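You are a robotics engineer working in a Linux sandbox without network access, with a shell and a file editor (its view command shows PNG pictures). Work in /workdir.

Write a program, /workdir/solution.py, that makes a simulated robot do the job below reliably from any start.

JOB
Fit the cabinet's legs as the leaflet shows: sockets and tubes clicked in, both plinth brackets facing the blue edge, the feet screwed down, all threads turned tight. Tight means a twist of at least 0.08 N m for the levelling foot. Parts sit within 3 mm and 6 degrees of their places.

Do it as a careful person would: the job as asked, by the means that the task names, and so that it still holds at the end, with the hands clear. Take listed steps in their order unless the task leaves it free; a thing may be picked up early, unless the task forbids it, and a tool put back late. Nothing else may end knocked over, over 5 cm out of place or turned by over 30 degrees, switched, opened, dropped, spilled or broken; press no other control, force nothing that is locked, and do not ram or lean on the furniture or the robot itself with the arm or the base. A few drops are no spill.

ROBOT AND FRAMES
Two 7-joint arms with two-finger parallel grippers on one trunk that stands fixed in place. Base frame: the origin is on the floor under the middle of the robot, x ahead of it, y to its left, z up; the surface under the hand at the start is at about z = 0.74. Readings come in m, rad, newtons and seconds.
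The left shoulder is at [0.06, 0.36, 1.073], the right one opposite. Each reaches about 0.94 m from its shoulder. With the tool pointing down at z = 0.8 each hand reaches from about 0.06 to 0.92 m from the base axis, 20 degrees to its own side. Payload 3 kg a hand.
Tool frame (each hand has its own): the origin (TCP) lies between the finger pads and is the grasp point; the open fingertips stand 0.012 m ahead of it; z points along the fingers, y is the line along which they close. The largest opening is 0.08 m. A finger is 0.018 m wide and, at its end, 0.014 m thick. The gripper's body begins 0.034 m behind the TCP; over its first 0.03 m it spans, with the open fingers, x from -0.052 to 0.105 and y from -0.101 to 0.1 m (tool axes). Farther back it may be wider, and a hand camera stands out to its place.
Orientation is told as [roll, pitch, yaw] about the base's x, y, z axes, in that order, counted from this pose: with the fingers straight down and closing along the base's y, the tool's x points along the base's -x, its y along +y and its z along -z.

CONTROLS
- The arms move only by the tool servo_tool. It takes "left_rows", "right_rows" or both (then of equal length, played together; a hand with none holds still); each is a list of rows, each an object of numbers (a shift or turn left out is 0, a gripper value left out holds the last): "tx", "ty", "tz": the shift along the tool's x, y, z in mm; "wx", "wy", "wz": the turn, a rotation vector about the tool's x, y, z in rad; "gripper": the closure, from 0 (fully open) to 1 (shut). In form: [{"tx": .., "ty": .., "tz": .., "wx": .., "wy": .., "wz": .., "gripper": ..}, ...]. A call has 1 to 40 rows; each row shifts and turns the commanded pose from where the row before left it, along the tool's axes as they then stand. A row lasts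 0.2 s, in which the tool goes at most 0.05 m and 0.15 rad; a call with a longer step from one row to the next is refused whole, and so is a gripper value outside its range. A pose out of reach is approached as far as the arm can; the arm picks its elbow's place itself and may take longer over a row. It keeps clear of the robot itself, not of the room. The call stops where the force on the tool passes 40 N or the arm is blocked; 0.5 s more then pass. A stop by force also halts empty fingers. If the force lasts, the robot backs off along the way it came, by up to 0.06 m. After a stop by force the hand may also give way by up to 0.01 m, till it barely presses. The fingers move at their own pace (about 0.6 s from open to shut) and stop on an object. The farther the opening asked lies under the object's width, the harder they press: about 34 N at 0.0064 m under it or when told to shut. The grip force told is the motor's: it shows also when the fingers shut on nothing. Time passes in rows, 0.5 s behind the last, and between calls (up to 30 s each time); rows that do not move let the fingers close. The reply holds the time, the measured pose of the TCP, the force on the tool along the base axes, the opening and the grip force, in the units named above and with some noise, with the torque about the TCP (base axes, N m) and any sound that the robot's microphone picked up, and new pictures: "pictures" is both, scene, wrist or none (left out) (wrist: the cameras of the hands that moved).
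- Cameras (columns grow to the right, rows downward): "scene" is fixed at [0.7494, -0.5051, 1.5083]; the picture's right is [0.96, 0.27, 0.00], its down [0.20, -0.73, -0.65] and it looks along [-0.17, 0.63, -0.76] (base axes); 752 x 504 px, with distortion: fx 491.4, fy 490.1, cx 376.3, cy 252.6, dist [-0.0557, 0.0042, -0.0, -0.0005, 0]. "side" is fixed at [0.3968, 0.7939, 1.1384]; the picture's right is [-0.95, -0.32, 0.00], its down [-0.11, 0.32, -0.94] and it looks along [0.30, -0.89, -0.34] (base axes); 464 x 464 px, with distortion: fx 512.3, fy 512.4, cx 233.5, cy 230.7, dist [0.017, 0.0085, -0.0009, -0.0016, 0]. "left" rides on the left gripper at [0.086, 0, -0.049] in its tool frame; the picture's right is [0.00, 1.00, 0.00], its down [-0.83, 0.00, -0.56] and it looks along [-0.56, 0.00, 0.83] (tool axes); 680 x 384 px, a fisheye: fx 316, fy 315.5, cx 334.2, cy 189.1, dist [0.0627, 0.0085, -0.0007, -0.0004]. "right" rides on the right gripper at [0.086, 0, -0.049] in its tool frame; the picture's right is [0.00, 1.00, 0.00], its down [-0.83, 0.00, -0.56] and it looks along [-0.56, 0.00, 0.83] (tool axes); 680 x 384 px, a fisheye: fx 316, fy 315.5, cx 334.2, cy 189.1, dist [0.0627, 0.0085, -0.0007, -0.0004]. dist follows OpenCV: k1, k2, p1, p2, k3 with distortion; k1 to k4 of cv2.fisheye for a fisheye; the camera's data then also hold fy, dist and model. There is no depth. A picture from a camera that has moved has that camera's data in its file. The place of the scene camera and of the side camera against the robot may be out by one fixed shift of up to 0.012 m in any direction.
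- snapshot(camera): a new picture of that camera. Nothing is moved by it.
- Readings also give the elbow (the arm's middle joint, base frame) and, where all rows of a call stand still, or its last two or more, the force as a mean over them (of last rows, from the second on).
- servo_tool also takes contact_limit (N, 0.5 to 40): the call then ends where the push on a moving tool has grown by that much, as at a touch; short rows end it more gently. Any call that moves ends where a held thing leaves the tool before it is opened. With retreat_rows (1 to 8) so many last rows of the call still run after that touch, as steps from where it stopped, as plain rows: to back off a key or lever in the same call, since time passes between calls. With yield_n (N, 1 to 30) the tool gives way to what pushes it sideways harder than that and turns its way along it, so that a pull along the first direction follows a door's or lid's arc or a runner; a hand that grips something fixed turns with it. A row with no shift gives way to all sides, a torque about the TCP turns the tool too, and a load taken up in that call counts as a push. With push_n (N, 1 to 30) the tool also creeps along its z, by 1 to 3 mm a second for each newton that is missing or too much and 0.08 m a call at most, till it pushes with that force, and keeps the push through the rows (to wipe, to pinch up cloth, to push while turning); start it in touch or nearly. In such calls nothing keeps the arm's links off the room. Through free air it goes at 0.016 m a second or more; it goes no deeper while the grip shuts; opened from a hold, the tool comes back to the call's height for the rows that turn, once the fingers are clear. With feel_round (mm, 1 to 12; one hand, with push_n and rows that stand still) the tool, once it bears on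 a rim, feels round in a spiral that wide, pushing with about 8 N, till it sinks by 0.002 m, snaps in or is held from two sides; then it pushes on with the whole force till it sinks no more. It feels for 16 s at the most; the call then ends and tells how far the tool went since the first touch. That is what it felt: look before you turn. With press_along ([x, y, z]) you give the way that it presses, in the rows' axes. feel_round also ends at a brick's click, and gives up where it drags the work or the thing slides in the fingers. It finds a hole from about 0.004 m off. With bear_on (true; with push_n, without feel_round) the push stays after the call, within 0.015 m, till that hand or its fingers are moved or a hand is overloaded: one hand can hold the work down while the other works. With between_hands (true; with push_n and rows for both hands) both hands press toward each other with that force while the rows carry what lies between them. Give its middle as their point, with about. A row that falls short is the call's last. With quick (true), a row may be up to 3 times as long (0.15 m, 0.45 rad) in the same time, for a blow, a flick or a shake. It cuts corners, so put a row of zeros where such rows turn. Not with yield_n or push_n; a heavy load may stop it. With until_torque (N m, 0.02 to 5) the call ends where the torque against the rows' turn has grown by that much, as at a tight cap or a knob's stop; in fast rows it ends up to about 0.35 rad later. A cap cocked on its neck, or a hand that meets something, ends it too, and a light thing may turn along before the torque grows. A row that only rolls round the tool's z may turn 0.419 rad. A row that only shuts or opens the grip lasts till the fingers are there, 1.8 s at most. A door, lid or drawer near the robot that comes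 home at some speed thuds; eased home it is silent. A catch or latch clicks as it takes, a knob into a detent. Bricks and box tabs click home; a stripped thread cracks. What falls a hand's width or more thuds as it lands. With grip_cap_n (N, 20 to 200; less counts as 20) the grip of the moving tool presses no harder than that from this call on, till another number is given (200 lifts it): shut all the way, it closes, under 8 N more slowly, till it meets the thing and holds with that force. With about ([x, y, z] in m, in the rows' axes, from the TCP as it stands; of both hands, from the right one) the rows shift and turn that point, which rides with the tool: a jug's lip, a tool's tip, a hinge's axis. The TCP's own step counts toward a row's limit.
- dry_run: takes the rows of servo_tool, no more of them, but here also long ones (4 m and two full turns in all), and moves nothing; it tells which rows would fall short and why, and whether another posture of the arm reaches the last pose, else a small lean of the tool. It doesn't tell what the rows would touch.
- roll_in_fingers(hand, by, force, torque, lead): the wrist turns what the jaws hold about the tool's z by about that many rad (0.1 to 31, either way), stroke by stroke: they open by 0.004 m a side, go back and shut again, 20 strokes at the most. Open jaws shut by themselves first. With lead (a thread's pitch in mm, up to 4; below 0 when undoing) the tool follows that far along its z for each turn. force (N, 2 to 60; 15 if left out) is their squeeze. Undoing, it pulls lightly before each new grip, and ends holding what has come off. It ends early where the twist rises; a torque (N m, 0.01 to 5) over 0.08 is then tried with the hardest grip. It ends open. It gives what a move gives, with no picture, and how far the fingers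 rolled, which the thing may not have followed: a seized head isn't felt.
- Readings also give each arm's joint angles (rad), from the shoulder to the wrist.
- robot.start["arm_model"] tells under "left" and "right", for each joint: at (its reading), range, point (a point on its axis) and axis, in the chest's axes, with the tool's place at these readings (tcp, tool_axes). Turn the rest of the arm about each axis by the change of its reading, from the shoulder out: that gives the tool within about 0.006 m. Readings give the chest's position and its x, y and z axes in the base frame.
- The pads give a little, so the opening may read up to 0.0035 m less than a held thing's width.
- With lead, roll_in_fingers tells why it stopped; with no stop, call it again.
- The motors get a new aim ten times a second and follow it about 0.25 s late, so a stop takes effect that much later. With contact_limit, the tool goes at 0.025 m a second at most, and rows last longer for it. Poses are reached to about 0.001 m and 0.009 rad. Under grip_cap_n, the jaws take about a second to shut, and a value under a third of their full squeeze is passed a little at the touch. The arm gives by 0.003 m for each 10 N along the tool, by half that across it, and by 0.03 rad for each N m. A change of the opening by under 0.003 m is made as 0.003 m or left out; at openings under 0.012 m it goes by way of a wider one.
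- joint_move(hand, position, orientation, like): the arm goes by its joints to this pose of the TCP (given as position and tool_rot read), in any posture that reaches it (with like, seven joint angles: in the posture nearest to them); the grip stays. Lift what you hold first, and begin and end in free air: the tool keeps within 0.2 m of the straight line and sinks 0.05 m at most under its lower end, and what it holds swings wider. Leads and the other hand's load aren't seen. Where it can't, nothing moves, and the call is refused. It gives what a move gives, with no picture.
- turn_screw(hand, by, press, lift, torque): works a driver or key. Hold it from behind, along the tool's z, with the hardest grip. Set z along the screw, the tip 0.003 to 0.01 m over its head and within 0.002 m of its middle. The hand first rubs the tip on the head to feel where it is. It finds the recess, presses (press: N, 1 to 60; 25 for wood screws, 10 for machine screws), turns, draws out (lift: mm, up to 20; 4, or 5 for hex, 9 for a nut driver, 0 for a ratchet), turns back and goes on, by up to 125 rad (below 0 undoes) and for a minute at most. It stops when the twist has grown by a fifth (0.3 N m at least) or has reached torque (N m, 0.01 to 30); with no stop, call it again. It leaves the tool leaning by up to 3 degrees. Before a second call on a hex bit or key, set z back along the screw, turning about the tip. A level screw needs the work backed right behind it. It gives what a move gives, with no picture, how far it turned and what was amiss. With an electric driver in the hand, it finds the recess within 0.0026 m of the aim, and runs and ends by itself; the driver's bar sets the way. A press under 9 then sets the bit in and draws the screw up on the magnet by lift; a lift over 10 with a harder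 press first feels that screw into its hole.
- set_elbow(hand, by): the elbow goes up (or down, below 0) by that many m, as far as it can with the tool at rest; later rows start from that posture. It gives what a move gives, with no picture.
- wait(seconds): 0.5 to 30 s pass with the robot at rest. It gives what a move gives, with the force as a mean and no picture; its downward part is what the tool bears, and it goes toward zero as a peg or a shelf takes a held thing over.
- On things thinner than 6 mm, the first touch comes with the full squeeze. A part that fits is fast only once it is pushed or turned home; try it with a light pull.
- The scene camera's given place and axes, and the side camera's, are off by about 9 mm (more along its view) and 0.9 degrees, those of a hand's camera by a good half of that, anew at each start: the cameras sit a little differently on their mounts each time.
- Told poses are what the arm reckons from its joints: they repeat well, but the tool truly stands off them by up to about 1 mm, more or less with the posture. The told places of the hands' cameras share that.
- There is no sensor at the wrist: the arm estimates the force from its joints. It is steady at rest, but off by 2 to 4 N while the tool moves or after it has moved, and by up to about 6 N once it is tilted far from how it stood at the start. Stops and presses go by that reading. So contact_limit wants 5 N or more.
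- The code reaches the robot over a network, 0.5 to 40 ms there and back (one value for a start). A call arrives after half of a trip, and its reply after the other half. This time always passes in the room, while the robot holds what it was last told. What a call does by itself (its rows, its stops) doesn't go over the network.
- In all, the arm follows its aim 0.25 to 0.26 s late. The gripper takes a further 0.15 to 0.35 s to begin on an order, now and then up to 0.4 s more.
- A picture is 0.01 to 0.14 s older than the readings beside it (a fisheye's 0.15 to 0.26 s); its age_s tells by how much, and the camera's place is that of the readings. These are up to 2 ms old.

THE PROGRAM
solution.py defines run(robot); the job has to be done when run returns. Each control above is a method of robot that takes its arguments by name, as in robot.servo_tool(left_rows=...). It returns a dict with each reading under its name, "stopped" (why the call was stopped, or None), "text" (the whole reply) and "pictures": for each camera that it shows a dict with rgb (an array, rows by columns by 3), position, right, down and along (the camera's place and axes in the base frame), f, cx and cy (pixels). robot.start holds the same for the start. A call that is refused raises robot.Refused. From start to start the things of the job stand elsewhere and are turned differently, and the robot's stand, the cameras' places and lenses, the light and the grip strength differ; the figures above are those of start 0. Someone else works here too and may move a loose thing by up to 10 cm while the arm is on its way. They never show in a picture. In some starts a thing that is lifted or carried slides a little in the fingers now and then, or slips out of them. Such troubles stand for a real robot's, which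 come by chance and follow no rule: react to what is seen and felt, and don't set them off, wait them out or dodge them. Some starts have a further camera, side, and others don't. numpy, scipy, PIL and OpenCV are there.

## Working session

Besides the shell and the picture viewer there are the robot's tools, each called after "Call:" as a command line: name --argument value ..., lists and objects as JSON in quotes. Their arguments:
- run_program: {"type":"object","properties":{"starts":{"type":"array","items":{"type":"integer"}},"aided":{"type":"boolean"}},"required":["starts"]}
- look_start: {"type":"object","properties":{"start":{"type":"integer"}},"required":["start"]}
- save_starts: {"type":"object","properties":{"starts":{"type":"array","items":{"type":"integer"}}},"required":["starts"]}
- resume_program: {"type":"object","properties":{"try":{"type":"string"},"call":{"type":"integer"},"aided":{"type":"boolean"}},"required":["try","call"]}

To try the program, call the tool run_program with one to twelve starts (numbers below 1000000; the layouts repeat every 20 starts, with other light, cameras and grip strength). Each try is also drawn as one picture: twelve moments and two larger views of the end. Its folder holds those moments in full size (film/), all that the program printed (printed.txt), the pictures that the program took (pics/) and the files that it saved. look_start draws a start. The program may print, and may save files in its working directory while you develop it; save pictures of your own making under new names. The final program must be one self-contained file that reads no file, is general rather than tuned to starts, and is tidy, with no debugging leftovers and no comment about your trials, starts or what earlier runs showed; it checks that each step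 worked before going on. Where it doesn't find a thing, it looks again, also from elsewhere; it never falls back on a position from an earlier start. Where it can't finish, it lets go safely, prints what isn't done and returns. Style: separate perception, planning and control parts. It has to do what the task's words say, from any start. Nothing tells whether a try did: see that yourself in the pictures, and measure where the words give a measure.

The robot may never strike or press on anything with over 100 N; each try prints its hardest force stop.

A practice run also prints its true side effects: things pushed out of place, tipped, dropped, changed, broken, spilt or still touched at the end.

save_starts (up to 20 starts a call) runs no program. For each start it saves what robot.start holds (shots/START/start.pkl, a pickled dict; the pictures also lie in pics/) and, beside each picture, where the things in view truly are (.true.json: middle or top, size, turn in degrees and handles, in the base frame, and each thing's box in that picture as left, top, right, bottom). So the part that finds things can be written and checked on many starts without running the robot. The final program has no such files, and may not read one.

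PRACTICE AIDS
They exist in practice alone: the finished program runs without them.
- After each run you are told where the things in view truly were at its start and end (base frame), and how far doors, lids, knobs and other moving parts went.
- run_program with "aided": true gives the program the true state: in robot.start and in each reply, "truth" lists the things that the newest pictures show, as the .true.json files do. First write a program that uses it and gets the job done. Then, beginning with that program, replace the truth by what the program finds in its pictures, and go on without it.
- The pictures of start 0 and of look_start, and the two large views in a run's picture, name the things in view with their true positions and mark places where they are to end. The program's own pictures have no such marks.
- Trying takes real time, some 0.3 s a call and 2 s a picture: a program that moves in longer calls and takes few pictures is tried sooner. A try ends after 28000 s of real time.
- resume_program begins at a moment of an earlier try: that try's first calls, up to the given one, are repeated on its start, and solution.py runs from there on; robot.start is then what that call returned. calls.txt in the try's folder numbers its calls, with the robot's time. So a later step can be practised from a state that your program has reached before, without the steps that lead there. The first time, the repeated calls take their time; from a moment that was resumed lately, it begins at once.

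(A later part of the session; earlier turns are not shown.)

```bash
cd /workdir && cat src/4_planning.py src/5_control.py
```

```text
# ======================================================================================
# Planning: what stands where, how to grip it, where to take it and by which way
# ======================================================================================

MOST_LEAN = np.radians(56)   # of the hand from straight down
MARGINS = (0.012, 0.004)     # room for the hand: wished for, and the least
BACK_OFF = 0.06              # from where a grip is approached, and a part is held over its place


@dataclass(eq=False)
class Leg:
    name: str
    base: np.ndarray         # middle of its hole at the panel's top
    needs: list              # the shapes that it gets, in order
    fitted: list = field(default_factory=list)


class Scene:
    """What is known of the panel, the parts and the things round them."""

    def __init__(self, panel):
        self.panel = panel
        self.legs = [Leg(f"leg {i + 1}", panel(hole), [s for s in KIT if s is not BRACKET or hole[0] > 0])
                     for i, hole in enumerate(HOLES)]
        self.loose = []
        self.furniture = []
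        self.furnish()

    def furnish(self):
        """Model what carries the kit from where its parts stand, and keep off the leaflet behind it."""
        def block(half, top, pose):
            return Part(Shape("furniture", (Box((-half[0], half[0]), (-half[1], half[1]), (top - 0.1, top)),)), pose)

        spots = [self.panel.local(part.pose.p)[:2] for part in self.loose]
        low = np.min([-PANEL_HALF - 0.03] + [spot - 0.045 for spot in spots], axis=0)
        high = np.max([PANEL_HALF + 0.03] + [spot + 0.045 for spot in spots], axis=0)
        slope = turn(-0.9 * Y)
        behind = self.panel.p + 0.17 * X - 2 * PANEL_THICKNESS * Z + slope @ (0.2 * X)
        self.furniture = [block((2, 2), 0, Pose(TABLE_TOP * Z)),
                          block((high - low) / 2, -PANEL_THICKNESS, self.panel @ Pose(np.r_[(low + high) / 2, 0])),
                          block(PANEL_HALF + 0.018, -0.006, self.panel),
                          block(PANEL_HALF, 0, self.panel),
                          block((0.2, 0.26), 0, Pose(behind, slope))]
        stands = {SOCKET: (0.045, 0.012), FOOT: (0.045, 0.022), TUBE: (0.008, 0.016)}
        for part in self.loose:
            if part.shape in stands and part.pose.tilt < 0.1:
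                half, top = stands[part.shape]
                self.furniture.append(block((half, half), top, Pose(part.pose.p, self.panel.R)))

    def place(self, shape, leg, height=None):
        """The pose of a shape on a leg's axis: as fitted, or at this height over the panel."""
        return Pose(leg.base + (shape.seat if height is None else height) * Z, self.panel.R)

    def stack(self, leg):
        return [Part(shape, self.place(shape, leg)) for shape in leg.fitted]

    def parts(self, without=None):
        return ([part for part in self.loose if part is not without]
                + [part for leg in self.legs for part in self.stack(leg)])

    def obstacles(self, without=None):
        return self.parts(without) + self.furniture

    def missing(self):
        there = [part.shape for part in self.parts()]
        return {shape: count - there.count(shape) for shape, count in KIT.items()}

    def entered(self, shape, leg):
        """The loose part of this shape that already stands in its place on the leg, if any."""
        for part in self.loose:
            if (part.shape is shape and part.pose.tilt < 0.2 and apart(part.pose.p, leg.base) < 0.005
                    and part.pose.p[2] < leg.base[2] + shape.mouth - 0.0015):
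                return part
        return None

    def free(self, shape):
        taken = [self.entered(shape, leg) for leg in self.legs if shape in leg.needs and shape not in leg.fitted]
        return [part for part in self.loose if part.shape is shape and part not in taken]


def lean(tool):
    return np.pi - tool.tilt


def wrist(tool, shoulder):
    """About where the arm's wrist joint is when the tool stands so."""
    inward = (shoulder - tool.p) * (1, 1, 0)
    return tool.p - 0.207 * tool.axis + 0.088 * unit(inward - (inward @ tool.axis) * tool.axis)


@lru_cache(maxsize=None)
def hand_points(gap_mm):
    """Points on the hand, and a factor on their distances: the fingers may pass closer."""
    tips = np.vstack([box.skin(0.007) for box in fingers(gap_mm / 1000)])
    palm = np.vstack([box.skin(0.016) for box in PALM])
    return np.vstack([tips, palm]), np.r_[np.full(len(tips), 3.0), np.ones(len(palm))]


def room(arm, tool, gap, obstacles, load=None):
    """The least distance of the hand, and of a load given in its frame, from the obstacles."""
    points, factors = hand_points(round(gap * 1000))
    if load is not None:
        points, factors = np.vstack([points, load.points]), np.r_[factors, np.ones(len(load.shape.skin))]
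    points, joint, least = tool(points), wrist(tool, arm.shoulder), 0.03
    for obstacle in obstacles:
        corners = obstacle.pose(obstacle.shape.corners)
        low, high = corners.min(0) - 0.03, corners.max(0) + 0.03
        near = np.flatnonzero(points[:, 2] < high[2])
        near = near[((points[near] > low) & (points[near] < high)).all(1)]
        if len(near):
            least = min(least, (obstacle.distance(points[near]) * factors[near]).min())
        if joint[2] - 0.065 < high[2]:
            least = min(least, obstacle.distance(joint) - 0.065)
    return least


def backed(tool, by):
    return tool.shifted(-by * tool.axis)


def clear(arm, tool, gap, obstacles, margin):
    """Whether the arm can come to this pose, and leave it, along the fingers."""
    return (arm.may_reach(tool) and arm.may_reach(backed(tool, BACK_OFF))
            and all(room(arm, backed(tool, by), gap, obstacles) > margin for by in np.linspace(0, BACK_OFF, 4)))


def route(arm, goal, gap, obstacles, load=None):
    """Poses that lead up, across at the least safe height, and down to the goal."""
    for top in max(arm.pose.p[2], goal.p[2]) + np.arange(0, 0.3, 0.015):
        start, end = (pose.shifted((top - pose.p[2]) * Z) for pose in (arm.pose, goal))
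        across = arm.between(start, end)
        if all(room(arm, pose, gap, obstacles, load) > 0.018 for pose in across):
            return [leg for leg, length in (([start], top - arm.pose.p[2]), (across, 1), ([goal], top - goal.p[2]))
                    if length > 0.002]
    raise Setback("no free way for the hand")


@dataclass
class Grip:
    arm: "Arm"
    part: Part
    hold: Pose       # of the tool, in the part's frame
    width: float
    cost: float

    @property
    def tool(self):
        return self.part.pose @ self.hold

    @property
    def opening(self):
        return min(WIDEST, self.width + 0.022)

    def fits(self, scene, margin):
        """Whether only the pads would touch the part, and nothing else is in the way."""
        return (room(self.arm, self.tool, self.width + 0.003, [self.part]) > 0.001
                and clear(self.arm, self.tool, self.opening, scene.obstacles(self.part), margin))


def grips(part, arms):
    """The ways to grip a part, with a cost for being askew or awkward."""
    level, found = heading(part.pose.R[2]), []
    skews = [s for s in np.radians(np.arange(-180, 180, 15)) if abs(abs(s) - part.pose.tilt) <= MOST_LEAN]
    for rank, spot in enumerate(part.shape.holds):
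        for roll, skew in product(spot.rolls or level + np.radians(np.arange(0, 360, 15)), skews):
            axes = turn(roll * Z) @ turn(skew * Y) @ DOWN
            hold = Pose(np.array(spot.point) - spot.depth * axes[:, 2], axes)
            tool = part.pose @ hold
            cost = skew ** 2 + lean(tool) ** 2 + 0.4 * rank + 2 * abs(tool.R[2, 1]) + 0.5 * (abs(skew) > 0.01)
            found += [Grip(arm, part, hold, spot.width, cost + arm.strain(tool))
                      for arm in arms if lean(tool) <= MOST_LEAN and arm.may_reach(tool)]
    return found


def cheapest(options):
    return sorted(options, key=lambda option: option.cost)


def plan_fitting(scene, arms, shape, leg):
    """A grip on a free part that also suits leading it into the leg, with the part's axes there."""
    options = [grip for part in scene.free(shape) for grip in grips(part, arms) if grip.hold.tilt >= np.pi - MOST_LEAN]
    for grip in options:
        grip.cost += 0.5 * apart(grip.part.pose.p, leg.base)
    entered = scene.place(shape, leg, shape.mouth - shape.entry - 0.003)
    over = (shape.mouth + BACK_OFF - entered.p[2] + leg.base[2]) * Z
    turns = [turn(angle * Z) for angle in np.radians(np.arange(0, 360, 15 if shape.round else 360))]
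    own = scene.stack(leg)
    for margin, grip in product(MARGINS, cheapest(options)):
        arm = grip.arm
        goals = [Pose(entered.p, R @ entered.R) for R in turns]
        goals = [g for g in goals if arm.may_reach(g @ grip.hold) and arm.may_reach((g @ grip.hold).shifted(over))]
        if not goals or not grip.fits(scene, margin):
            continue
        rest = [o for o in scene.obstacles(grip.part) if apart(o.pose.p, leg.base) > 1e-6]
        goals.sort(key=lambda g: arm.strain(g @ grip.hold) + 0.05 * abs(arm.yaw(g @ grip.hold) - arm.yaw(grip.tool)))
        for goal in goals:
            tool = goal @ grip.hold
            deepest = tool.shifted(-min(0.02, entered.p[2] - leg.base[2] - shape.seat) * Z)
            if (room(arm, tool, grip.width, own) > 0.002 and clear(arm, deepest, grip.opening, rest, margin)
                    and arm.reaches([backed(grip.tool, BACK_OFF), grip.tool, tool.shifted(over), deepest])):
                return grip, goal.R
    return None


def plan_setting_down(scene, arms, shape, leg):
    """A grip and a pose on the panel that leave a part more upright, or within the right arm's reach."""
    spots = sorted((np.array([x, y, 0.0]) for x, y in product(np.arange(-0.09, 0.1, 0.045), repeat=2)),
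                   key=np.linalg.norm)
    spots = [spot for spot in scene.panel(np.array(spots)) if min(apart(spot, g.base) for g in scene.legs) > 0.08]
    fitters = [arm for arm in arms if arm.may_reach(arm.facing(leg.base + 0.1 * Z))]
    options = []
    for part in scene.free(shape):
        stranded = not any(arm.may_reach(arm.facing(part.middle)) for arm in fitters)
        for grip, tilt in product(grips(part, arms), shape.rests):
            hinge = unit(np.cross(Z, part.pose.axis)) if part.pose.tilt > 0.05 else grip.tool.R[:, 1]
            axes = turn((tilt - part.pose.tilt) * hinge) @ part.pose.R
            leaning = lean(Pose(0 * Z, axes) @ grip.hold)
            if (stranded or tilt < part.pose.tilt - 0.4) and leaning <= MOST_LEAN:
                options.append((3 * tilt + leaning ** 2 + grip.cost, grip, axes))
    options.sort(key=lambda option: option[0])
    for margin, (_, grip, axes) in product(MARGINS, options):
        arm, obstacles = grip.arm, scene.obstacles(grip.part)
        lying = Pose(-axes @ (shape.length / 2 * Z), axes)
        lying = lying.shifted(-lying(shape.skin)[:, 2].min() * Z)
        on_panel = (lying @ grip.hold).shifted(scene.panel.p)
        if room(arm, on_panel, grip.opening, scene.furniture[3:4]) <= margin or not grip.fits(scene, margin):
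            continue
        goals = [Pose(spot, turn(angle * Z)) @ lying for spot in spots for angle in np.radians(np.arange(0, 360, 30))]
        goals.sort(key=lambda g: arm.strain(g @ grip.hold) + 3 * apart(g.p, scene.panel.p))
        for goal in goals:
            tool = goal @ grip.hold
            if (all(other.distance(goal(shape.skin)).min() > 0.02 for other in scene.parts(grip.part))
                    and clear(arm, tool, grip.opening, obstacles, margin)
                    and arm.reaches([backed(grip.tool, BACK_OFF), grip.tool, tool.shifted(BACK_OFF * Z), tool])):
                return grip, goal
    return None


def plan_grip(scene, arms, part, straight):
    """A grip on a part where it stands; straight asks for the usual one, along its axis."""
    options = [grip for grip in grips(part, arms) if not straight or grip.hold.tilt > np.pi - 0.01]
    for grip in options:
        grip.cost += apart(grip.arm.pose.p, part.pose.p) + 0.2 * abs(grip.arm.yaw(grip.tool) - grip.arm.yaw(grip.arm.pose))
    for margin, grip in product(MARGINS, cheapest(options)):
        if grip.fits(scene, margin) and grip.arm.reaches([backed(grip.tool, BACK_OFF), grip.tool]):
            return grip
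    raise Setback(f"no room to work on the {part.shape.name}")


def next_leg(scene, arms, shape, legs):
    """The leg to go on with: one whose part is already in, else the one with the least choice."""
    def choice(leg):
        able = [arm for arm in arms if arm.may_reach(arm.facing(leg.base + 0.1 * Z))]
        return sum(arm.may_reach(arm.facing(part.middle)) for arm in able for part in scene.free(shape))

    return min(legs, key=lambda leg: (scene.entered(shape, leg) is None, choice(leg), leg.base[1]))


# ======================================================================================
# Control: one arm's moves, grips and pictures
# ======================================================================================

class Arm:
    """One arm. Its poses are the told ones plus an offset, which makes both arms agree."""

    def __init__(self, robot, side):
        self.robot, self.side = robot, side
        model = robot.start["arm_model"][side]
        joints = np.array(model["point"]) + robot.start["chest position"]
        self.shoulder = joints[0]
        self.span = np.linalg.norm(joints[3] - joints[0]) + np.linalg.norm(joints[5] - joints[3]) - 0.012
        sense = -np.sign(np.dot(model["axis"][6], model["tool_axes"][2]))
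        self.yaw_middle = sense * np.mean(model["range"][6])
        self.yaw_play = np.ptp(model["range"][6]) / 2 - 0.25
        self.offset = np.zeros(3)
        self.correction = Pose(np.zeros(3))
        self.clicked = False
        self.holding = False
        self._read(robot.start)
        self.first_view = self._view(robot.start)
        self.camera = self.pose.inverse() @ self.first_view.told

    def _read(self, reply):
        turned = Rotation.from_euler("xyz", reply[f"{self.side}_tool_rot"]).as_matrix()
        self.pose = Pose(np.array(reply[f"{self.side}_position"]) + self.offset, turned @ DOWN)
        self.gap = reply[f"{self.side}_finger_gap"]
        self.clicked |= any(sound in str(reply.get("heard")) for sound in ("snap", "click"))
        return reply

    def _view(self, reply):
        picture = dict(reply["pictures"][self.side])
        picture["position"] = np.array(picture["position"]) + self.offset
        return View(picture, self.pose, self.gap, self.correction)

    def set_offset(self, offset):
        self.pose = self.pose.shifted(offset - self.offset)
        self.offset = offset

    # ---- what the arm can do ----

    def bearing(self, point):
        return heading(point - self.shoulder)

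    def facing(self, point):
        """The pose with the fingers straight down at a point and the camera toward the shoulder."""
        return Pose(point, turn(self.bearing(point) * Z) @ DOWN)

    def yaw(self, tool):
        """The hand's turn about the vertical, counted on through the last joint's range."""
        middle = self.bearing(tool.p) + self.yaw_middle
        return middle + wrap(heading((swing(tool.axis, -Z) @ tool.R @ DOWN)[:, 0]) - middle)

    def may_reach(self, tool):
        return (0.25 < np.linalg.norm(wrist(tool, self.shoulder) - self.shoulder) < self.span
                and abs(self.yaw(tool) - self.bearing(tool.p) - self.yaw_middle) < self.yaw_play)

    def strain(self, tool):
        """A small cost for a hand that is turned far or stretched far."""
        stretch = np.linalg.norm(wrist(tool, self.shoulder) - self.shoulder) / self.span
        return 0.05 * (self.yaw(tool) - self.bearing(tool.p)) ** 2 + 0.3 * stretch ** 8

    def between(self, start, end, step=0.04, twist=0.14):
        """Poses from start to end, turning the way round that the last joint allows."""
        yaws = self.yaw(start), self.yaw(end)
        leans = [Rotation.from_matrix(swing(-Z, pose.axis)).as_rotvec() for pose in (start, end)]
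        angle = abs(yaws[1] - yaws[0]) + np.linalg.norm(leans[1] - leans[0])
        count = int(np.ceil(max(np.linalg.norm(end.p - start.p) / step, angle / twist, 1)))
        return [Pose((1 - s) * start.p + s * end.p,
                     turn((1 - s) * leans[0] + s * leans[1]) @ turn(((1 - s) * yaws[0] + s * yaws[1]) * Z) @ DOWN)
                for s in np.linspace(0, 1, count + 1)]

    def _rows(self, stretches, step, twist=0.14):
        """Rows through each stretch of poses, with a rest after each so that no corner is cut."""
        rows, last = [], self.pose
        for stretch in stretches:
            for goal in stretch:
                for pose in self.between(last, goal, step * 1.001, twist * 1.02)[1:]:
                    change = last.inverse() @ pose
                    values = np.r_[change.p * 1000, Rotation.from_matrix(change.R).as_rotvec()]
                    if np.abs(values).max() > 1e-6:
                        rows.append(dict(zip(("tx", "ty", "tz", "wx", "wy", "wz"), map(float, values))))
                    last = pose
            rows.append({})
        return rows

    def reaches(self, poses):
        """Ask the robot whether it gets through these poses."""
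        rows = [row for row in self._rows([poses], 0.5, 1.0) if row]
        try:
            return "every row is in reach" in self.robot.dry_run(**{f"{self.side}_rows": rows})["text"]
        except self.robot.Refused:
            return False

    # ---- moving ----

    def _call(self, control, **arguments):
        try:
            reply = self._read(control(**arguments))
        except self.robot.Refused as refusal:
            raise Setback(f"a move was refused: {refusal}") from refusal
        if "left the tool" in str(reply["stopped"]):
            self.holding = False
            raise Setback("the part slipped out of the fingers")
        return reply

    def _servo(self, rows, **options):
        return self._call(self.robot.servo_tool, **{f"{self.side}_rows": rows}, **options)

    def travel(self, stretches, step=0.04, gap=None, look=False):
        """Move through free air; with look, come to rest and give the camera's view."""
        rows = self._rows(stretches, step) + [{}] * look
        if gap is not None:
            rows[0] = dict(rows[0], gripper=1 - gap / WIDEST)
        for first in range(0, len(rows), 40):
            last = first + 40 >= len(rows)
            reply = self._servo(rows[first:first + 40], **({"pictures": "wrist"} if look and last else {}))
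            if reply["stopped"]:
                raise Setback(f"the {self.side} arm was stopped on its way")
        return self._view(reply) if look else None

    def go(self, goal, step=0.04, **options):
        return self.travel([[goal]], step, **options)

    def settle_at(self, goal, step=0.015):
        """Go to a pose and take out what is left of the error."""
        self.go(goal, step)
        for _ in range(2):
            if apart(self.pose.p, goal.p) > 0.0006:
                self.go(goal)

    def creep(self, goal, limit=8):
        """Go slowly, ending at a touch; tells whether the way was free."""
        return not self._servo(self._rows([[goal]], 0.005), contact_limit=limit)["stopped"]

    def set_gap(self, gap):
        self._servo([{"gripper": 1 - gap / WIDEST}])
        self.holding = False

    def close_on(self, width):
        self._servo([{"gripper": 1.0}])
        self.holding = -0.006 < self.gap - width < 0.005
        if not self.holding:
            raise Setback(f"the fingers shut to {self.gap * 1000:.0f} mm instead of {width * 1000:.0f} mm")

    def _down(self):
        return [float(v) for v in self.pose.R.T @ -Z]

    def feel_in(self):
        """Lower the held part lightly, feeling round for the opening if it lands on the rim."""
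        self._servo([{}] * 3, push_n=8, feel_round=4, press_along=self._down())

    def push(self, force):
        """Press straight down, giving way to the sides."""
        self._servo([{}] * 10, push_n=force, yield_n=3)

    def screw(self, angle, torque):
        """Roll the foot in the fingers; tells whether it ended at that torque."""
        reply = self._call(self.robot.roll_in_fingers, hand=self.side, by=angle, force=15, torque=torque,
                           lead=THREAD_PITCH_MM)
        return "rose to the torque" in reply["text"]
```

```bash
cd /workdir && cat src/6_job.py dev/debug.py dev/lib.py
```

```text
# ======================================================================================
# The job
# ======================================================================================

ATTEMPTS = 10                                                     # for one part on one leg
ROUND_VIEWS = ((0.0, 0.1), (0.0, 0.8), (1.2, 0.6), (-1.2, 0.6))   # (turn, slant) of the line of sight
SURE = 0.45                                                       # share of an outline that confirms a part


class Job:
    def __init__(self, robot):
        self.arms = [Arm(robot, "left"), Arm(robot, "right")]
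        self.scene = None
        self.working = None

    # ---- getting about ----

    def obstacles(self, without=None):
        return self.scene.obstacles(without) if self.scene else []

    def park(self, arm):
        rest = Pose(arm.shoulder + (0.38, 0.12 * np.sign(arm.shoulder[1]), 0.0), DOWN)
        if np.linalg.norm(arm.pose.p - rest.p) > 0.02:
            arm.travel(route(arm, rest, WIDEST, self.obstacles()), gap=WIDEST)

    def move(self, arm, goal, gap=WIDEST, load=None, look=True):
        """Take the hand to a pose, with the other arm out of the way."""
        for other in self.arms:
            if other is not arm:
                self.park(other)
        self.working = arm
        way = route(arm, goal, max(gap, arm.gap), self.obstacles(), load)
        return arm.travel(way, gap=None if load else gap, look=look)

    # ---- looking ----

    def look_round(self, arm, point, sights=ROUND_VIEWS, distance=0.32):
        """Views of a point from those of the given directions that the arm can take."""
        views = []
        for swerve, slant in sights:
            about = turn((0.5 * arm.bearing(point) + swerve) * Z)
            axes = about @ turn((0.47 - slant) * Y) @ DOWN
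            eye = point + distance * about @ (-np.sin(slant), 0, np.cos(slant))
            tool = Pose(eye - axes @ arm.camera.p, axes)
            if arm.may_reach(tool) and room(arm, tool, WIDEST, self.obstacles()) > 0.025 and arm.reaches([tool]):
                views.append(self.move(arm, tool))
        return views

    def locate_panel(self):
        for arm in self.arms:
            panel = find_panel(arm.first_view)
            if panel:
                return panel
        for x, y, arm in product((0.62, 0.45, 0.75), (0.05, 0.25, 0.45), self.arms):
            point = np.array([x, y * np.sign(arm.shoulder[1]), TABLE_TOP])
            for view in self.look_round(arm, point, ((0.0, 0.4),), 0.42):
                panel = find_panel(view)
                if panel:
                    return panel
        raise Setback("the panel was not found")

    def survey(self):
        """Find the panel, calibrate both hand cameras on its holes, and find the parts."""
        panel, views, sides = self.locate_panel(), [], []
        for arm in self.arms:
            side = np.sign(arm.shoulder[1]) * Y
            own = self.look_round(arm, panel.p + 0.05 * side, ROUND_VIEWS + ((0.0, 0.45),), 0.36)
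            own += self.look_round(arm, panel.p + 0.25 * side, distance=0.34)
            arm.correction, seen = calibrate(own, panel)
            if self.scene is None:
                panel, self.scene = seen, Scene(seen)
            arm.set_offset(panel.p - seen.p)
            for view in own:
                view.shift(arm.offset)
            views += own
            sides.append(panel.p + 0.25 * side)
        for side in sides:
            self.scene.loose += find_parts(views, self.scene.loose, self.scene.furniture, self.scene.missing(), side)
        self.scene.furnish()
        if any(self.scene.missing().values()):
            self.take_stock(panel.p)
            self.scene.furnish()

    def take_stock(self, place):
        """Look round a place, then farther afield, until all loose parts are accounted for."""
        scene, views = self.scene, []
        farther = [scene.panel.p + (x, y, 0) for x, y in product((0, 0.15, -0.15), (0, -0.25, 0.25, -0.45, 0.45))]
        stations = [np.r_[place[:2], scene.panel.p[2]]]
        stations += sorted((s for s in farther if apart(s, place) > 0.1), key=lambda s: apart(s, place))
        for station in stations:
            arm = min(self.arms, key=lambda a: apart(a.shoulder, station) - 0.1 * (a is self.working))
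            views += self.look_round(arm, station)
            self.recheck(views, station)
            scene.loose += find_parts(views, scene.parts(), scene.furniture, scene.missing(), station)
            if not any(scene.missing().values()):
                return

    def recheck(self, views, station):
        """Forget the loose parts near a station that are no longer where they were."""
        for part in [p for p in self.scene.loose if apart(p.middle, station) < 0.2]:
            showing = [view for view in views if view.shows(view.project(part.middle), 25)]
            if len(showing) >= 2:
                spread = [0.003] * 3 + [0.05 * (part.pose.tilt > 0.01)] * 2 + [0.05]
                part.pose, support = refine(part, showing, self.scene.obstacles(part), spread)
                if support < SURE:
                    self.scene.loose.remove(part)

    def sight_part(self, part, view):
        """Correct a loose part's pose from a close view."""
        fallen = part.pose.tilt > 0.01
        spread = (0.004, 0.004, 0.0005 * fallen, 0.02 * fallen, 0.02 * fallen, 0.1)
        pose, support = refine(part, [view], self.scene.obstacles(part), spread, windows=(10, 5, 3, 2))
        if support < SURE:
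            raise Setback(f"the {part.shape.name} is not where it was")
        part.pose = pose

    def sight_leg(self, leg, view, others):
        """Correct a leg's place from a close view of its hole or of what stands in it."""
        stack = [part for part in self.scene.stack(leg) if part.shape in (SOCKET, TUBE)]
        mark = stack[-1] if stack else Part(HOLE, Pose(leg.base))
        others = others + [p for p in self.scene.parts() if p.shape is not mark.shape or apart(p.pose.p, leg.base) > 0]
        pose, support = refine(mark, [view], others, (0.004, 0.004, 0, 0, 0, 0), windows=(10, 5, 3, 2))
        if support < SURE:
            raise Setback(f"{leg.name} is not where it was")
        leg.base = leg.base + pose.p - mark.pose.p

    def sight_hold(self, grip, view):
        """Correct the hold if the view shows that the part has slid in the fingers."""
        tool = view.tool
        held = grip.part.at(tool @ grip.hold.inverse())
        pose, support = refine(held, [view], self.scene.parts(), (0.004, 0.0007, 0.004, 0.005, 0.08, 0.02),
                               tool.R, tool.p, windows=(12, 6, 3, 2))
        if support > SURE and np.linalg.norm(pose(held.shape.skin) - held.points, axis=1).max() > 0.002:
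            grip.hold = pose.inverse() @ tool
        return grip.part.at(tool @ grip.hold.inverse())

    def sight_entered(self, part, leg, view):
        """Find how deep a part stands on its leg."""
        shape, scene = part.shape, self.scene
        others = scene.parts(part) + scene.furniture
        fits = [refine(part.at(Pose(scene.place(shape, leg, height).p, swing(part.pose.axis, Z) @ part.pose.R)),
                       [view], others, (0.0005, 0.0005, 0.004, 0, 0, 0.1))
                for height in np.arange(shape.seat, shape.mouth, 0.006)]
        part.pose, support = max(fits, key=lambda fit: fit[1])
        if support < SURE:
            raise Setback(f"the {shape.name} is not seen on {leg.name}")

    # ---- handling ----

    def approach(self, grip):
        """Bring the open fingers round the part, after a last close look at it."""
        arm = grip.arm
        self.sight_part(grip.part, self.move(arm, backed(grip.tool, BACK_OFF), grip.opening))
        arm.settle_at(backed(grip.tool, BACK_OFF - 0.015))
        if not arm.creep(grip.tool):
            raise Setback(f"the fingers met something on their way to the {grip.part.shape.name}")

    def pick(self, grip):
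        self.approach(grip)
        grip.arm.close_on(grip.width)
        grip.hold = grip.part.pose.inverse() @ grip.arm.pose
        self.scene.loose.remove(grip.part)

    def carry(self, grip, goal):
        """Take the held part to a pose and give the view from there."""
        view = self.move(grip.arm, goal @ grip.hold, grip.width, grip.part.at(grip.hold.inverse()))
        if grip.arm.gap < grip.width - 0.008:
            grip.arm.holding = False
            raise Setback(f"the {grip.part.shape.name} is no longer in the fingers")
        return view

    def let_go(self, grip):
        """Release the part, draw back, and give the view from there."""
        arm = grip.arm
        grip.part.pose = arm.pose @ grip.hold.inverse()
        arm.set_gap(grip.opening)
        if grip.part not in self.scene.loose:
            self.scene.loose.append(grip.part)
        return arm.go(backed(arm.pose, BACK_OFF), 0.02, look=True)

    def set_down(self, grip, goal):
        self.sight_hold(grip, self.carry(grip, goal.shifted(0.04 * Z)))
        grip.arm.creep((goal @ grip.hold).shifted(-0.003 * Z), 6)
        self.let_go(grip)
        self.scene.loose.remove(grip.part)
        self.take_stock(goal.p)

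    def lead_in(self, grip, axes, leg):
        """Lead the held part into its place on the leg, far enough for it to stay there."""
        arm, shape, origin = grip.arm, grip.part.shape, grip.part.pose
        for _ in range(4):
            view = self.carry(grip, Pose(leg.base + (shape.mouth + BACK_OFF) * Z, axes))
            held = self.sight_hold(grip, view)
            if shape.round:
                axes = swing(held.pose.axis, Z) @ held.pose.R
            self.sight_leg(leg, view, [held])
            arm.settle_at(Pose(leg.base + (shape.mouth + 0.004) * Z, axes) @ grip.hold)
            arm.feel_in()
            if (arm.pose @ grip.hold.inverse()).p[2] < leg.base[2] + shape.mouth - shape.entry:
                self.sight_entered(grip.part, leg, self.let_go(grip))
                return
            arm.go(arm.pose.shifted(0.02 * Z), 0.005)
        self.set_down(grip, origin)

    def bring(self, shape, leg):
        """Put a part into the leg, or where that can't be done at once, make one easier to take."""
        plan = plan_fitting(self.scene, self.arms, shape, leg)
        if plan:
            self.pick(plan[0])
            self.lead_in(*plan, leg)
            return True
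        plan = plan_setting_down(self.scene, self.arms, shape, leg)
        if plan:
            self.pick(plan[0])
            self.set_down(*plan)
        return plan is not None

    # ---- making fast ----

    def click_in(self, part, leg):
        """Press on the part's rim with the fingertips until it clicks."""
        shape, rim = part.shape, part.shape.solids[-1]
        grip = plan_grip(self.scene, self.arms, part, straight=True)
        arm, gap = grip.arm, rim.radius + rim.bore - 0.011

        def on_top(height):
            return Pose(leg.base + (height + shape.length + 0.012) * Z, grip.tool.R)

        standing = part.pose.p[2] - leg.base[2]
        self.move(arm, on_top(standing + 0.02), gap, look=False)
        arm.settle_at(on_top(standing + 0.004))
        arm.push(30)
        for _ in range(2):
            if not arm.clicked:
                arm.go(on_top(standing + 0.004), 0.01)
                arm.creep(on_top(shape.seat - 0.03), 40)
        view = arm.go(on_top(shape.seat + 0.045), 0.015, gap=grip.opening, look=True)
        self.sight_entered(part, leg, view)
        return arm.clicked and abs(part.pose.p[2] - leg.base[2] - shape.seat) < 0.003

    def square(self, part, leg):
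        """See that the bracket lies on the collar with its plate to the blue edge; else set it so."""
        goal = self.scene.place(BRACKET, leg)
        error = wrap(heading(part.pose.R[:, 0]) - heading(goal.R[:, 0]))
        if abs(error) < np.radians(4) and part.pose.p[2] - goal.p[2] < 0.0025:
            return True
        grip = plan_grip(self.scene, self.arms, part, straight=False)
        self.approach(grip)
        grip.arm.close_on(grip.width)
        grip.hold = part.pose.inverse() @ grip.arm.pose
        for share in np.linspace(0, 1, 2 + int(abs(error) / 0.3))[1:]:
            grip.arm.creep(Pose(part.pose.p, turn(-share * error * Z) @ part.pose.R) @ grip.hold, 12)
        grip.arm.creep(goal @ grip.hold, 6)
        self.sight_entered(part, leg, self.let_go(grip))
        return False

    def screw_down(self, part, leg):
        """Turn the foot until the thread is tight, and try the twist once more."""
        grip = plan_grip(self.scene, self.arms, part, straight=True)
        arm = grip.arm
        self.approach(grip)
        turns = 2 * np.pi * THREAD_LENGTH * 1000 / THREAD_PITCH_MM
        tight = (arm.screw(turns + 6, 0.15) or arm.screw(turns, 0.15)) and arm.screw(1, 0.3)
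        arm.set_gap(WIDEST)
        self.sight_entered(part, leg, arm.go(backed(arm.pose, BACK_OFF), 0.02, look=True))
        return tight and abs(part.pose.p[2] - leg.base[2] - FOOT.seat) < 0.003

    # ---- the steps ----

    def recover(self):
        """Let go, draw the hand back and find out how things stand now."""
        arm = self.working
        place = arm.pose.p
        if arm.holding:
            arm.creep(arm.pose.shifted((TABLE_TOP + 0.015 - place[2]) * Z), 6)
        arm.set_gap(min(WIDEST, max(arm.gap, 0.03) + 0.015))
        arm.creep(backed(arm.pose, 0.04), 15)
        self.take_stock(place)

    def fit(self, shape, leg):
        """One part on one leg; tells whether it is done."""
        finish = {SOCKET: self.click_in, TUBE: self.click_in, BRACKET: self.square, FOOT: self.screw_down}[shape]
        for arm in self.arms:
            arm.clicked = False
        upset = False
        for _ in range(ATTEMPTS):
            try:
                if upset:
                    self.recover()
                    upset = False
                part = self.scene.entered(shape, leg)
                if part is None:
                    if not self.bring(shape, leg):
                        return False
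                elif finish(part, leg):
                    self.scene.loose.remove(part)
                    leg.fitted.append(shape)
                    return True
            except Setback as setback:
                print(f"{shape.name} on {leg.name}: {setback}")
                upset = True
        return False

    def assemble(self):
        self.survey()
        for shape in KIT:
            legs = [leg for leg in self.scene.legs if leg.needs[len(leg.fitted):][:1] == [shape]]
            while legs:
                leg = next_leg(self.scene, self.arms, shape, legs)
                legs.remove(leg)
                self.fit(shape, leg)

    def leave(self):
        """Put down what is still held, take both hands clear and say what is left undone."""
        for arm in self.arms:
            try:
                if arm.holding:
                    arm.creep(arm.pose.shifted((TABLE_TOP + 0.015 - arm.pose.p[2]) * Z), 6)
                    arm.set_gap(WIDEST)
                self.park(arm)
            except Setback as setback:
                print(f"The {arm.side} hand could not be taken clear: {setback}")
        undone = [f"{shape.name} on {leg.name}" for leg in (self.scene.legs if self.scene else [])
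                  for shape in leg.needs if shape not in leg.fitted]
        if self.scene is None or undone:
            print("Not done:", ", ".join(undone) or "all of it")
        else:
            print("All four legs are fitted.")


def run(robot):
    job = Job(robot)
    try:
        job.assemble()
    except Setback as setback:
        print(f"Stopped: {setback}")
    job.leave()


# ---------------- development logging (not part of the final file) ----------------
import sys as _sys, time as _time, pickle as _pickle, traceback as _tb
np.set_printoptions(precision=1, suppress=True, linewidth=200)
def P(*a):
    with open('log.txt', 'a') as f: print(*a, file=f)
_T = {'truth': None, 'n': 0, 't': 0}
def _rv(R): return np.degrees(Rotation.from_matrix(R).as_rotvec())
def _near(part):
    T = [t for t in (_T['truth'] or []) if part.shape.name in t['name']]
    if not T: return ''
    t = min(T, key=lambda t: np.linalg.norm(np.array(t['centre']) - part.middle))
    return f"true-fit {(np.array(t['centre']) - part.middle) * 1e3} tilt {t.get('tilt')} yaw {t.get('yaw')}"
class _Robot:
    def __init__(s, r): s._r = r; s.start = r.start; s.Refused = r.Refused
    def __getattr__(s, k):
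        f = getattr(s._r, k)
        def g(**kw):
            who = _sys._getframe(1); names = []
            while who and len(names) < 7: names.append(who.f_code.co_name); who = who.f_back
            names = [n for n in names if not n.startswith(('_', '<')) and n not in ('travel', 'go', 'g', 'w')][:2]
            r = f(**kw); _T['n'] += 1
            if r.get('truth'): _T['truth'] = r['truth']
            side = kw.get('hand') or ('left' if 'left_rows' in kw else 'right')
            if k == 'dry_run':
                if 'every row' not in r['text']: P('   dry', side, r['text'][:150].replace('\n', ' '))
                return r
            if side + '_position' not in r: return r
            _T['t'] = r['t']
            P(f"{r['t']:6.1f} {side[0]} {'<'.join(names):22s} p={np.array(r[side + '_position']) * 1e3} r={np.degrees(r[side + '_tool_rot'])} F={np.array(r[side + '_wrist_force'])} g={r[side + '_finger_gap'] * 1e3:.1f}",
              r.get('heard') or '', str(r.get('stopped') or '')[:110], 'PIC' if r.get('pictures') else '')
            return r
        return g
_refine = refine
def refine(part, views, others, spread, *a, **k):
    pose, sup = _refine(part, views, others, spread, *a, **k)
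    who = _sys._getframe(1).f_code.co_name
    if who.startswith(('sight', 'recheck')):
        P(f"     {who} {part.shape.name} d={(pose.p - part.pose.p) * 1e3} rot={_rv(pose.R @ part.pose.R.T)} sup={sup:.2f}", _near(part.at(pose)) if who != 'sight_leg' else pose.p * 1e3)
    return pose, sup
_find = find_parts
def find_parts(views, known, furniture, wanted, centre):
    t = _time.time(); r = _find(views, known, furniture, wanted, centre)
    P('  find_parts', len(views), {k.name: v for k, v in wanted.items() if v}, centre * 1e3, f'{_time.time() - t:.1f}s')
    for p in r: P('     found', p.shape.name, p.pose.p * 1e3, 'tilt %.0f' % np.degrees(p.pose.tilt), _near(p))
    return r
_cal = calibrate
def calibrate(views, panel):
    c, p = _cal(views, panel); P('  calibrate', len(views), c.p * 1e3, _rv(c.R), p.p * 1e3, _rv(p.R)); return c, p
def _wrap(cls, name, show):
    f = getattr(cls, name)
    def w(self, *a, **k):
        try: r = f(self, *a, **k)
        except Setback as e:
            if name in ('bring', 'click_in', 'square', 'screw_down', 'recover'): P('!! SETBACK', name, e)
            raise
        show(self, r, *a); return r
    setattr(cls, name, w)
_wrap(Job, 'sight_entered', lambda s, r, part, leg, view: P(f"     entered {part.shape.name} over seat {(part.pose.p - s.scene.place(part.shape, leg).p) * 1e3} yaw {np.degrees(wrap(heading(part.pose.R[:, 0]) - heading(s.scene.panel.R[:, 0]))):.1f}", _near(part)))
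_wrap(Job, 'fit', lambda s, r, shape, leg: P('== fit', shape.name, leg.name, r, 'calls', _T['n'], 't', _T['t']))
for _n in ('bring', 'click_in', 'square', 'screw_down', 'recover'): _wrap(Job, _n, lambda *a: None)
for _n in ('plan_fitting', 'plan_setting_down'):
    def _mk(f, n):
        def w(*a):
            t = _time.time(); r = f(*a)
            P('  ' + n, f'{_time.time() - t:.1f}s', r and (r[0].arm.side, r[0].part.pose.p * 1e3, 'tilt %.0f lean %.0f skew %.0f w %.0f' % (*np.degrees([r[0].part.pose.tilt, lean(r[0].tool), lean(r[0].hold)]), r[0].width * 1e3)))
            return r
        return w
    globals()[_n] = _mk(globals()[_n], _n)
_run = run
def run(robot):
    try: _run(_Robot(robot))
    except Exception:
        P(_tb.format_exc()); raise
import sys,glob,json,os,time,pickle
src=''.join(open(f).read() for f in sorted(glob.glob('/workdir/src/[1-9]_*.py')))
open('/workdir/dev/prog.py','w').write(src)
sys.path.insert(0,'/workdir/dev')
from prog import *
from cam import show
np.set_printoptions(precision=2,suppress=True,linewidth=170)
CAM=Pose(np.array([.086,0,-.049]),np.array([[0,1,0],[-.8290,0,-.5592],[-.5592,0,.8290]]).T)
ID=Pose(np.zeros(3))
def loadv(f,corr=ID,gap=0.08):
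    f=f[:-4] if f.endswith('.png') else f
    d=json.load(open(f+'.json')); d['rgb']=cv2.imread(f+'.png')[:,:,::-1].copy()
    v=View(d,ID,gap,corr); return View(d,v.told@CAM.inverse(),gap,corr)
RZ=turn(np.pi*Z)
def truekit():
    P=[Part(SOCKET,Pose(np.array([x,y,.760]))) for x in(.54,.63) for y in(.263,.353)]
    P+=[Part(TUBE,Pose(np.array([.715,y,.758]))) for y in(.263,.353,-.163,-.253)]
    P+=[Part(BRACKET,Pose(np.array([.7900,y,.758]),RZ)) for y in(.308,-.208)]
    P+=[Part(FOOT,Pose(np.array([x,y,.758]))) for x in(.54,.63) for y in(-.163,-.253)]
    return P
def draw(v,parts,others=None,s=2,g=0.7,crop=None):
    im=cv2.resize((255*(v.raw/255.)**g).astype(np.uint8),None,fx=s,fy=s,interpolation=cv2.INTER_CUBIC)
    for p in parts:
        pts,px,n,sg,ol=contour(p,v,parts if others is None else others)
        if not len(px): continue
        o,st=nearest_edges(v.channel(p.shape),px,n,sg,2)
        for q,a,b in zip(px,o,st):
            c=(0,255,0) if abs(a)<1.3 and b>0.03 else (255,0,0)
            cv2.circle(im,tuple(np.round(((q+.5)*s-.5)*16).astype(int)),14,c,-1,cv2.LINE_AA,4)
    if crop is not None:
        c=(v.project(crop[0])*s).astype(int); h=crop[1]*s
        im=np.pad(im,((h,h),(h,h),(0,0)))[max(c[1],0):max(c[1],0)+2*h,max(c[0],0):max(c[0],0)+2*h]
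    return im
```

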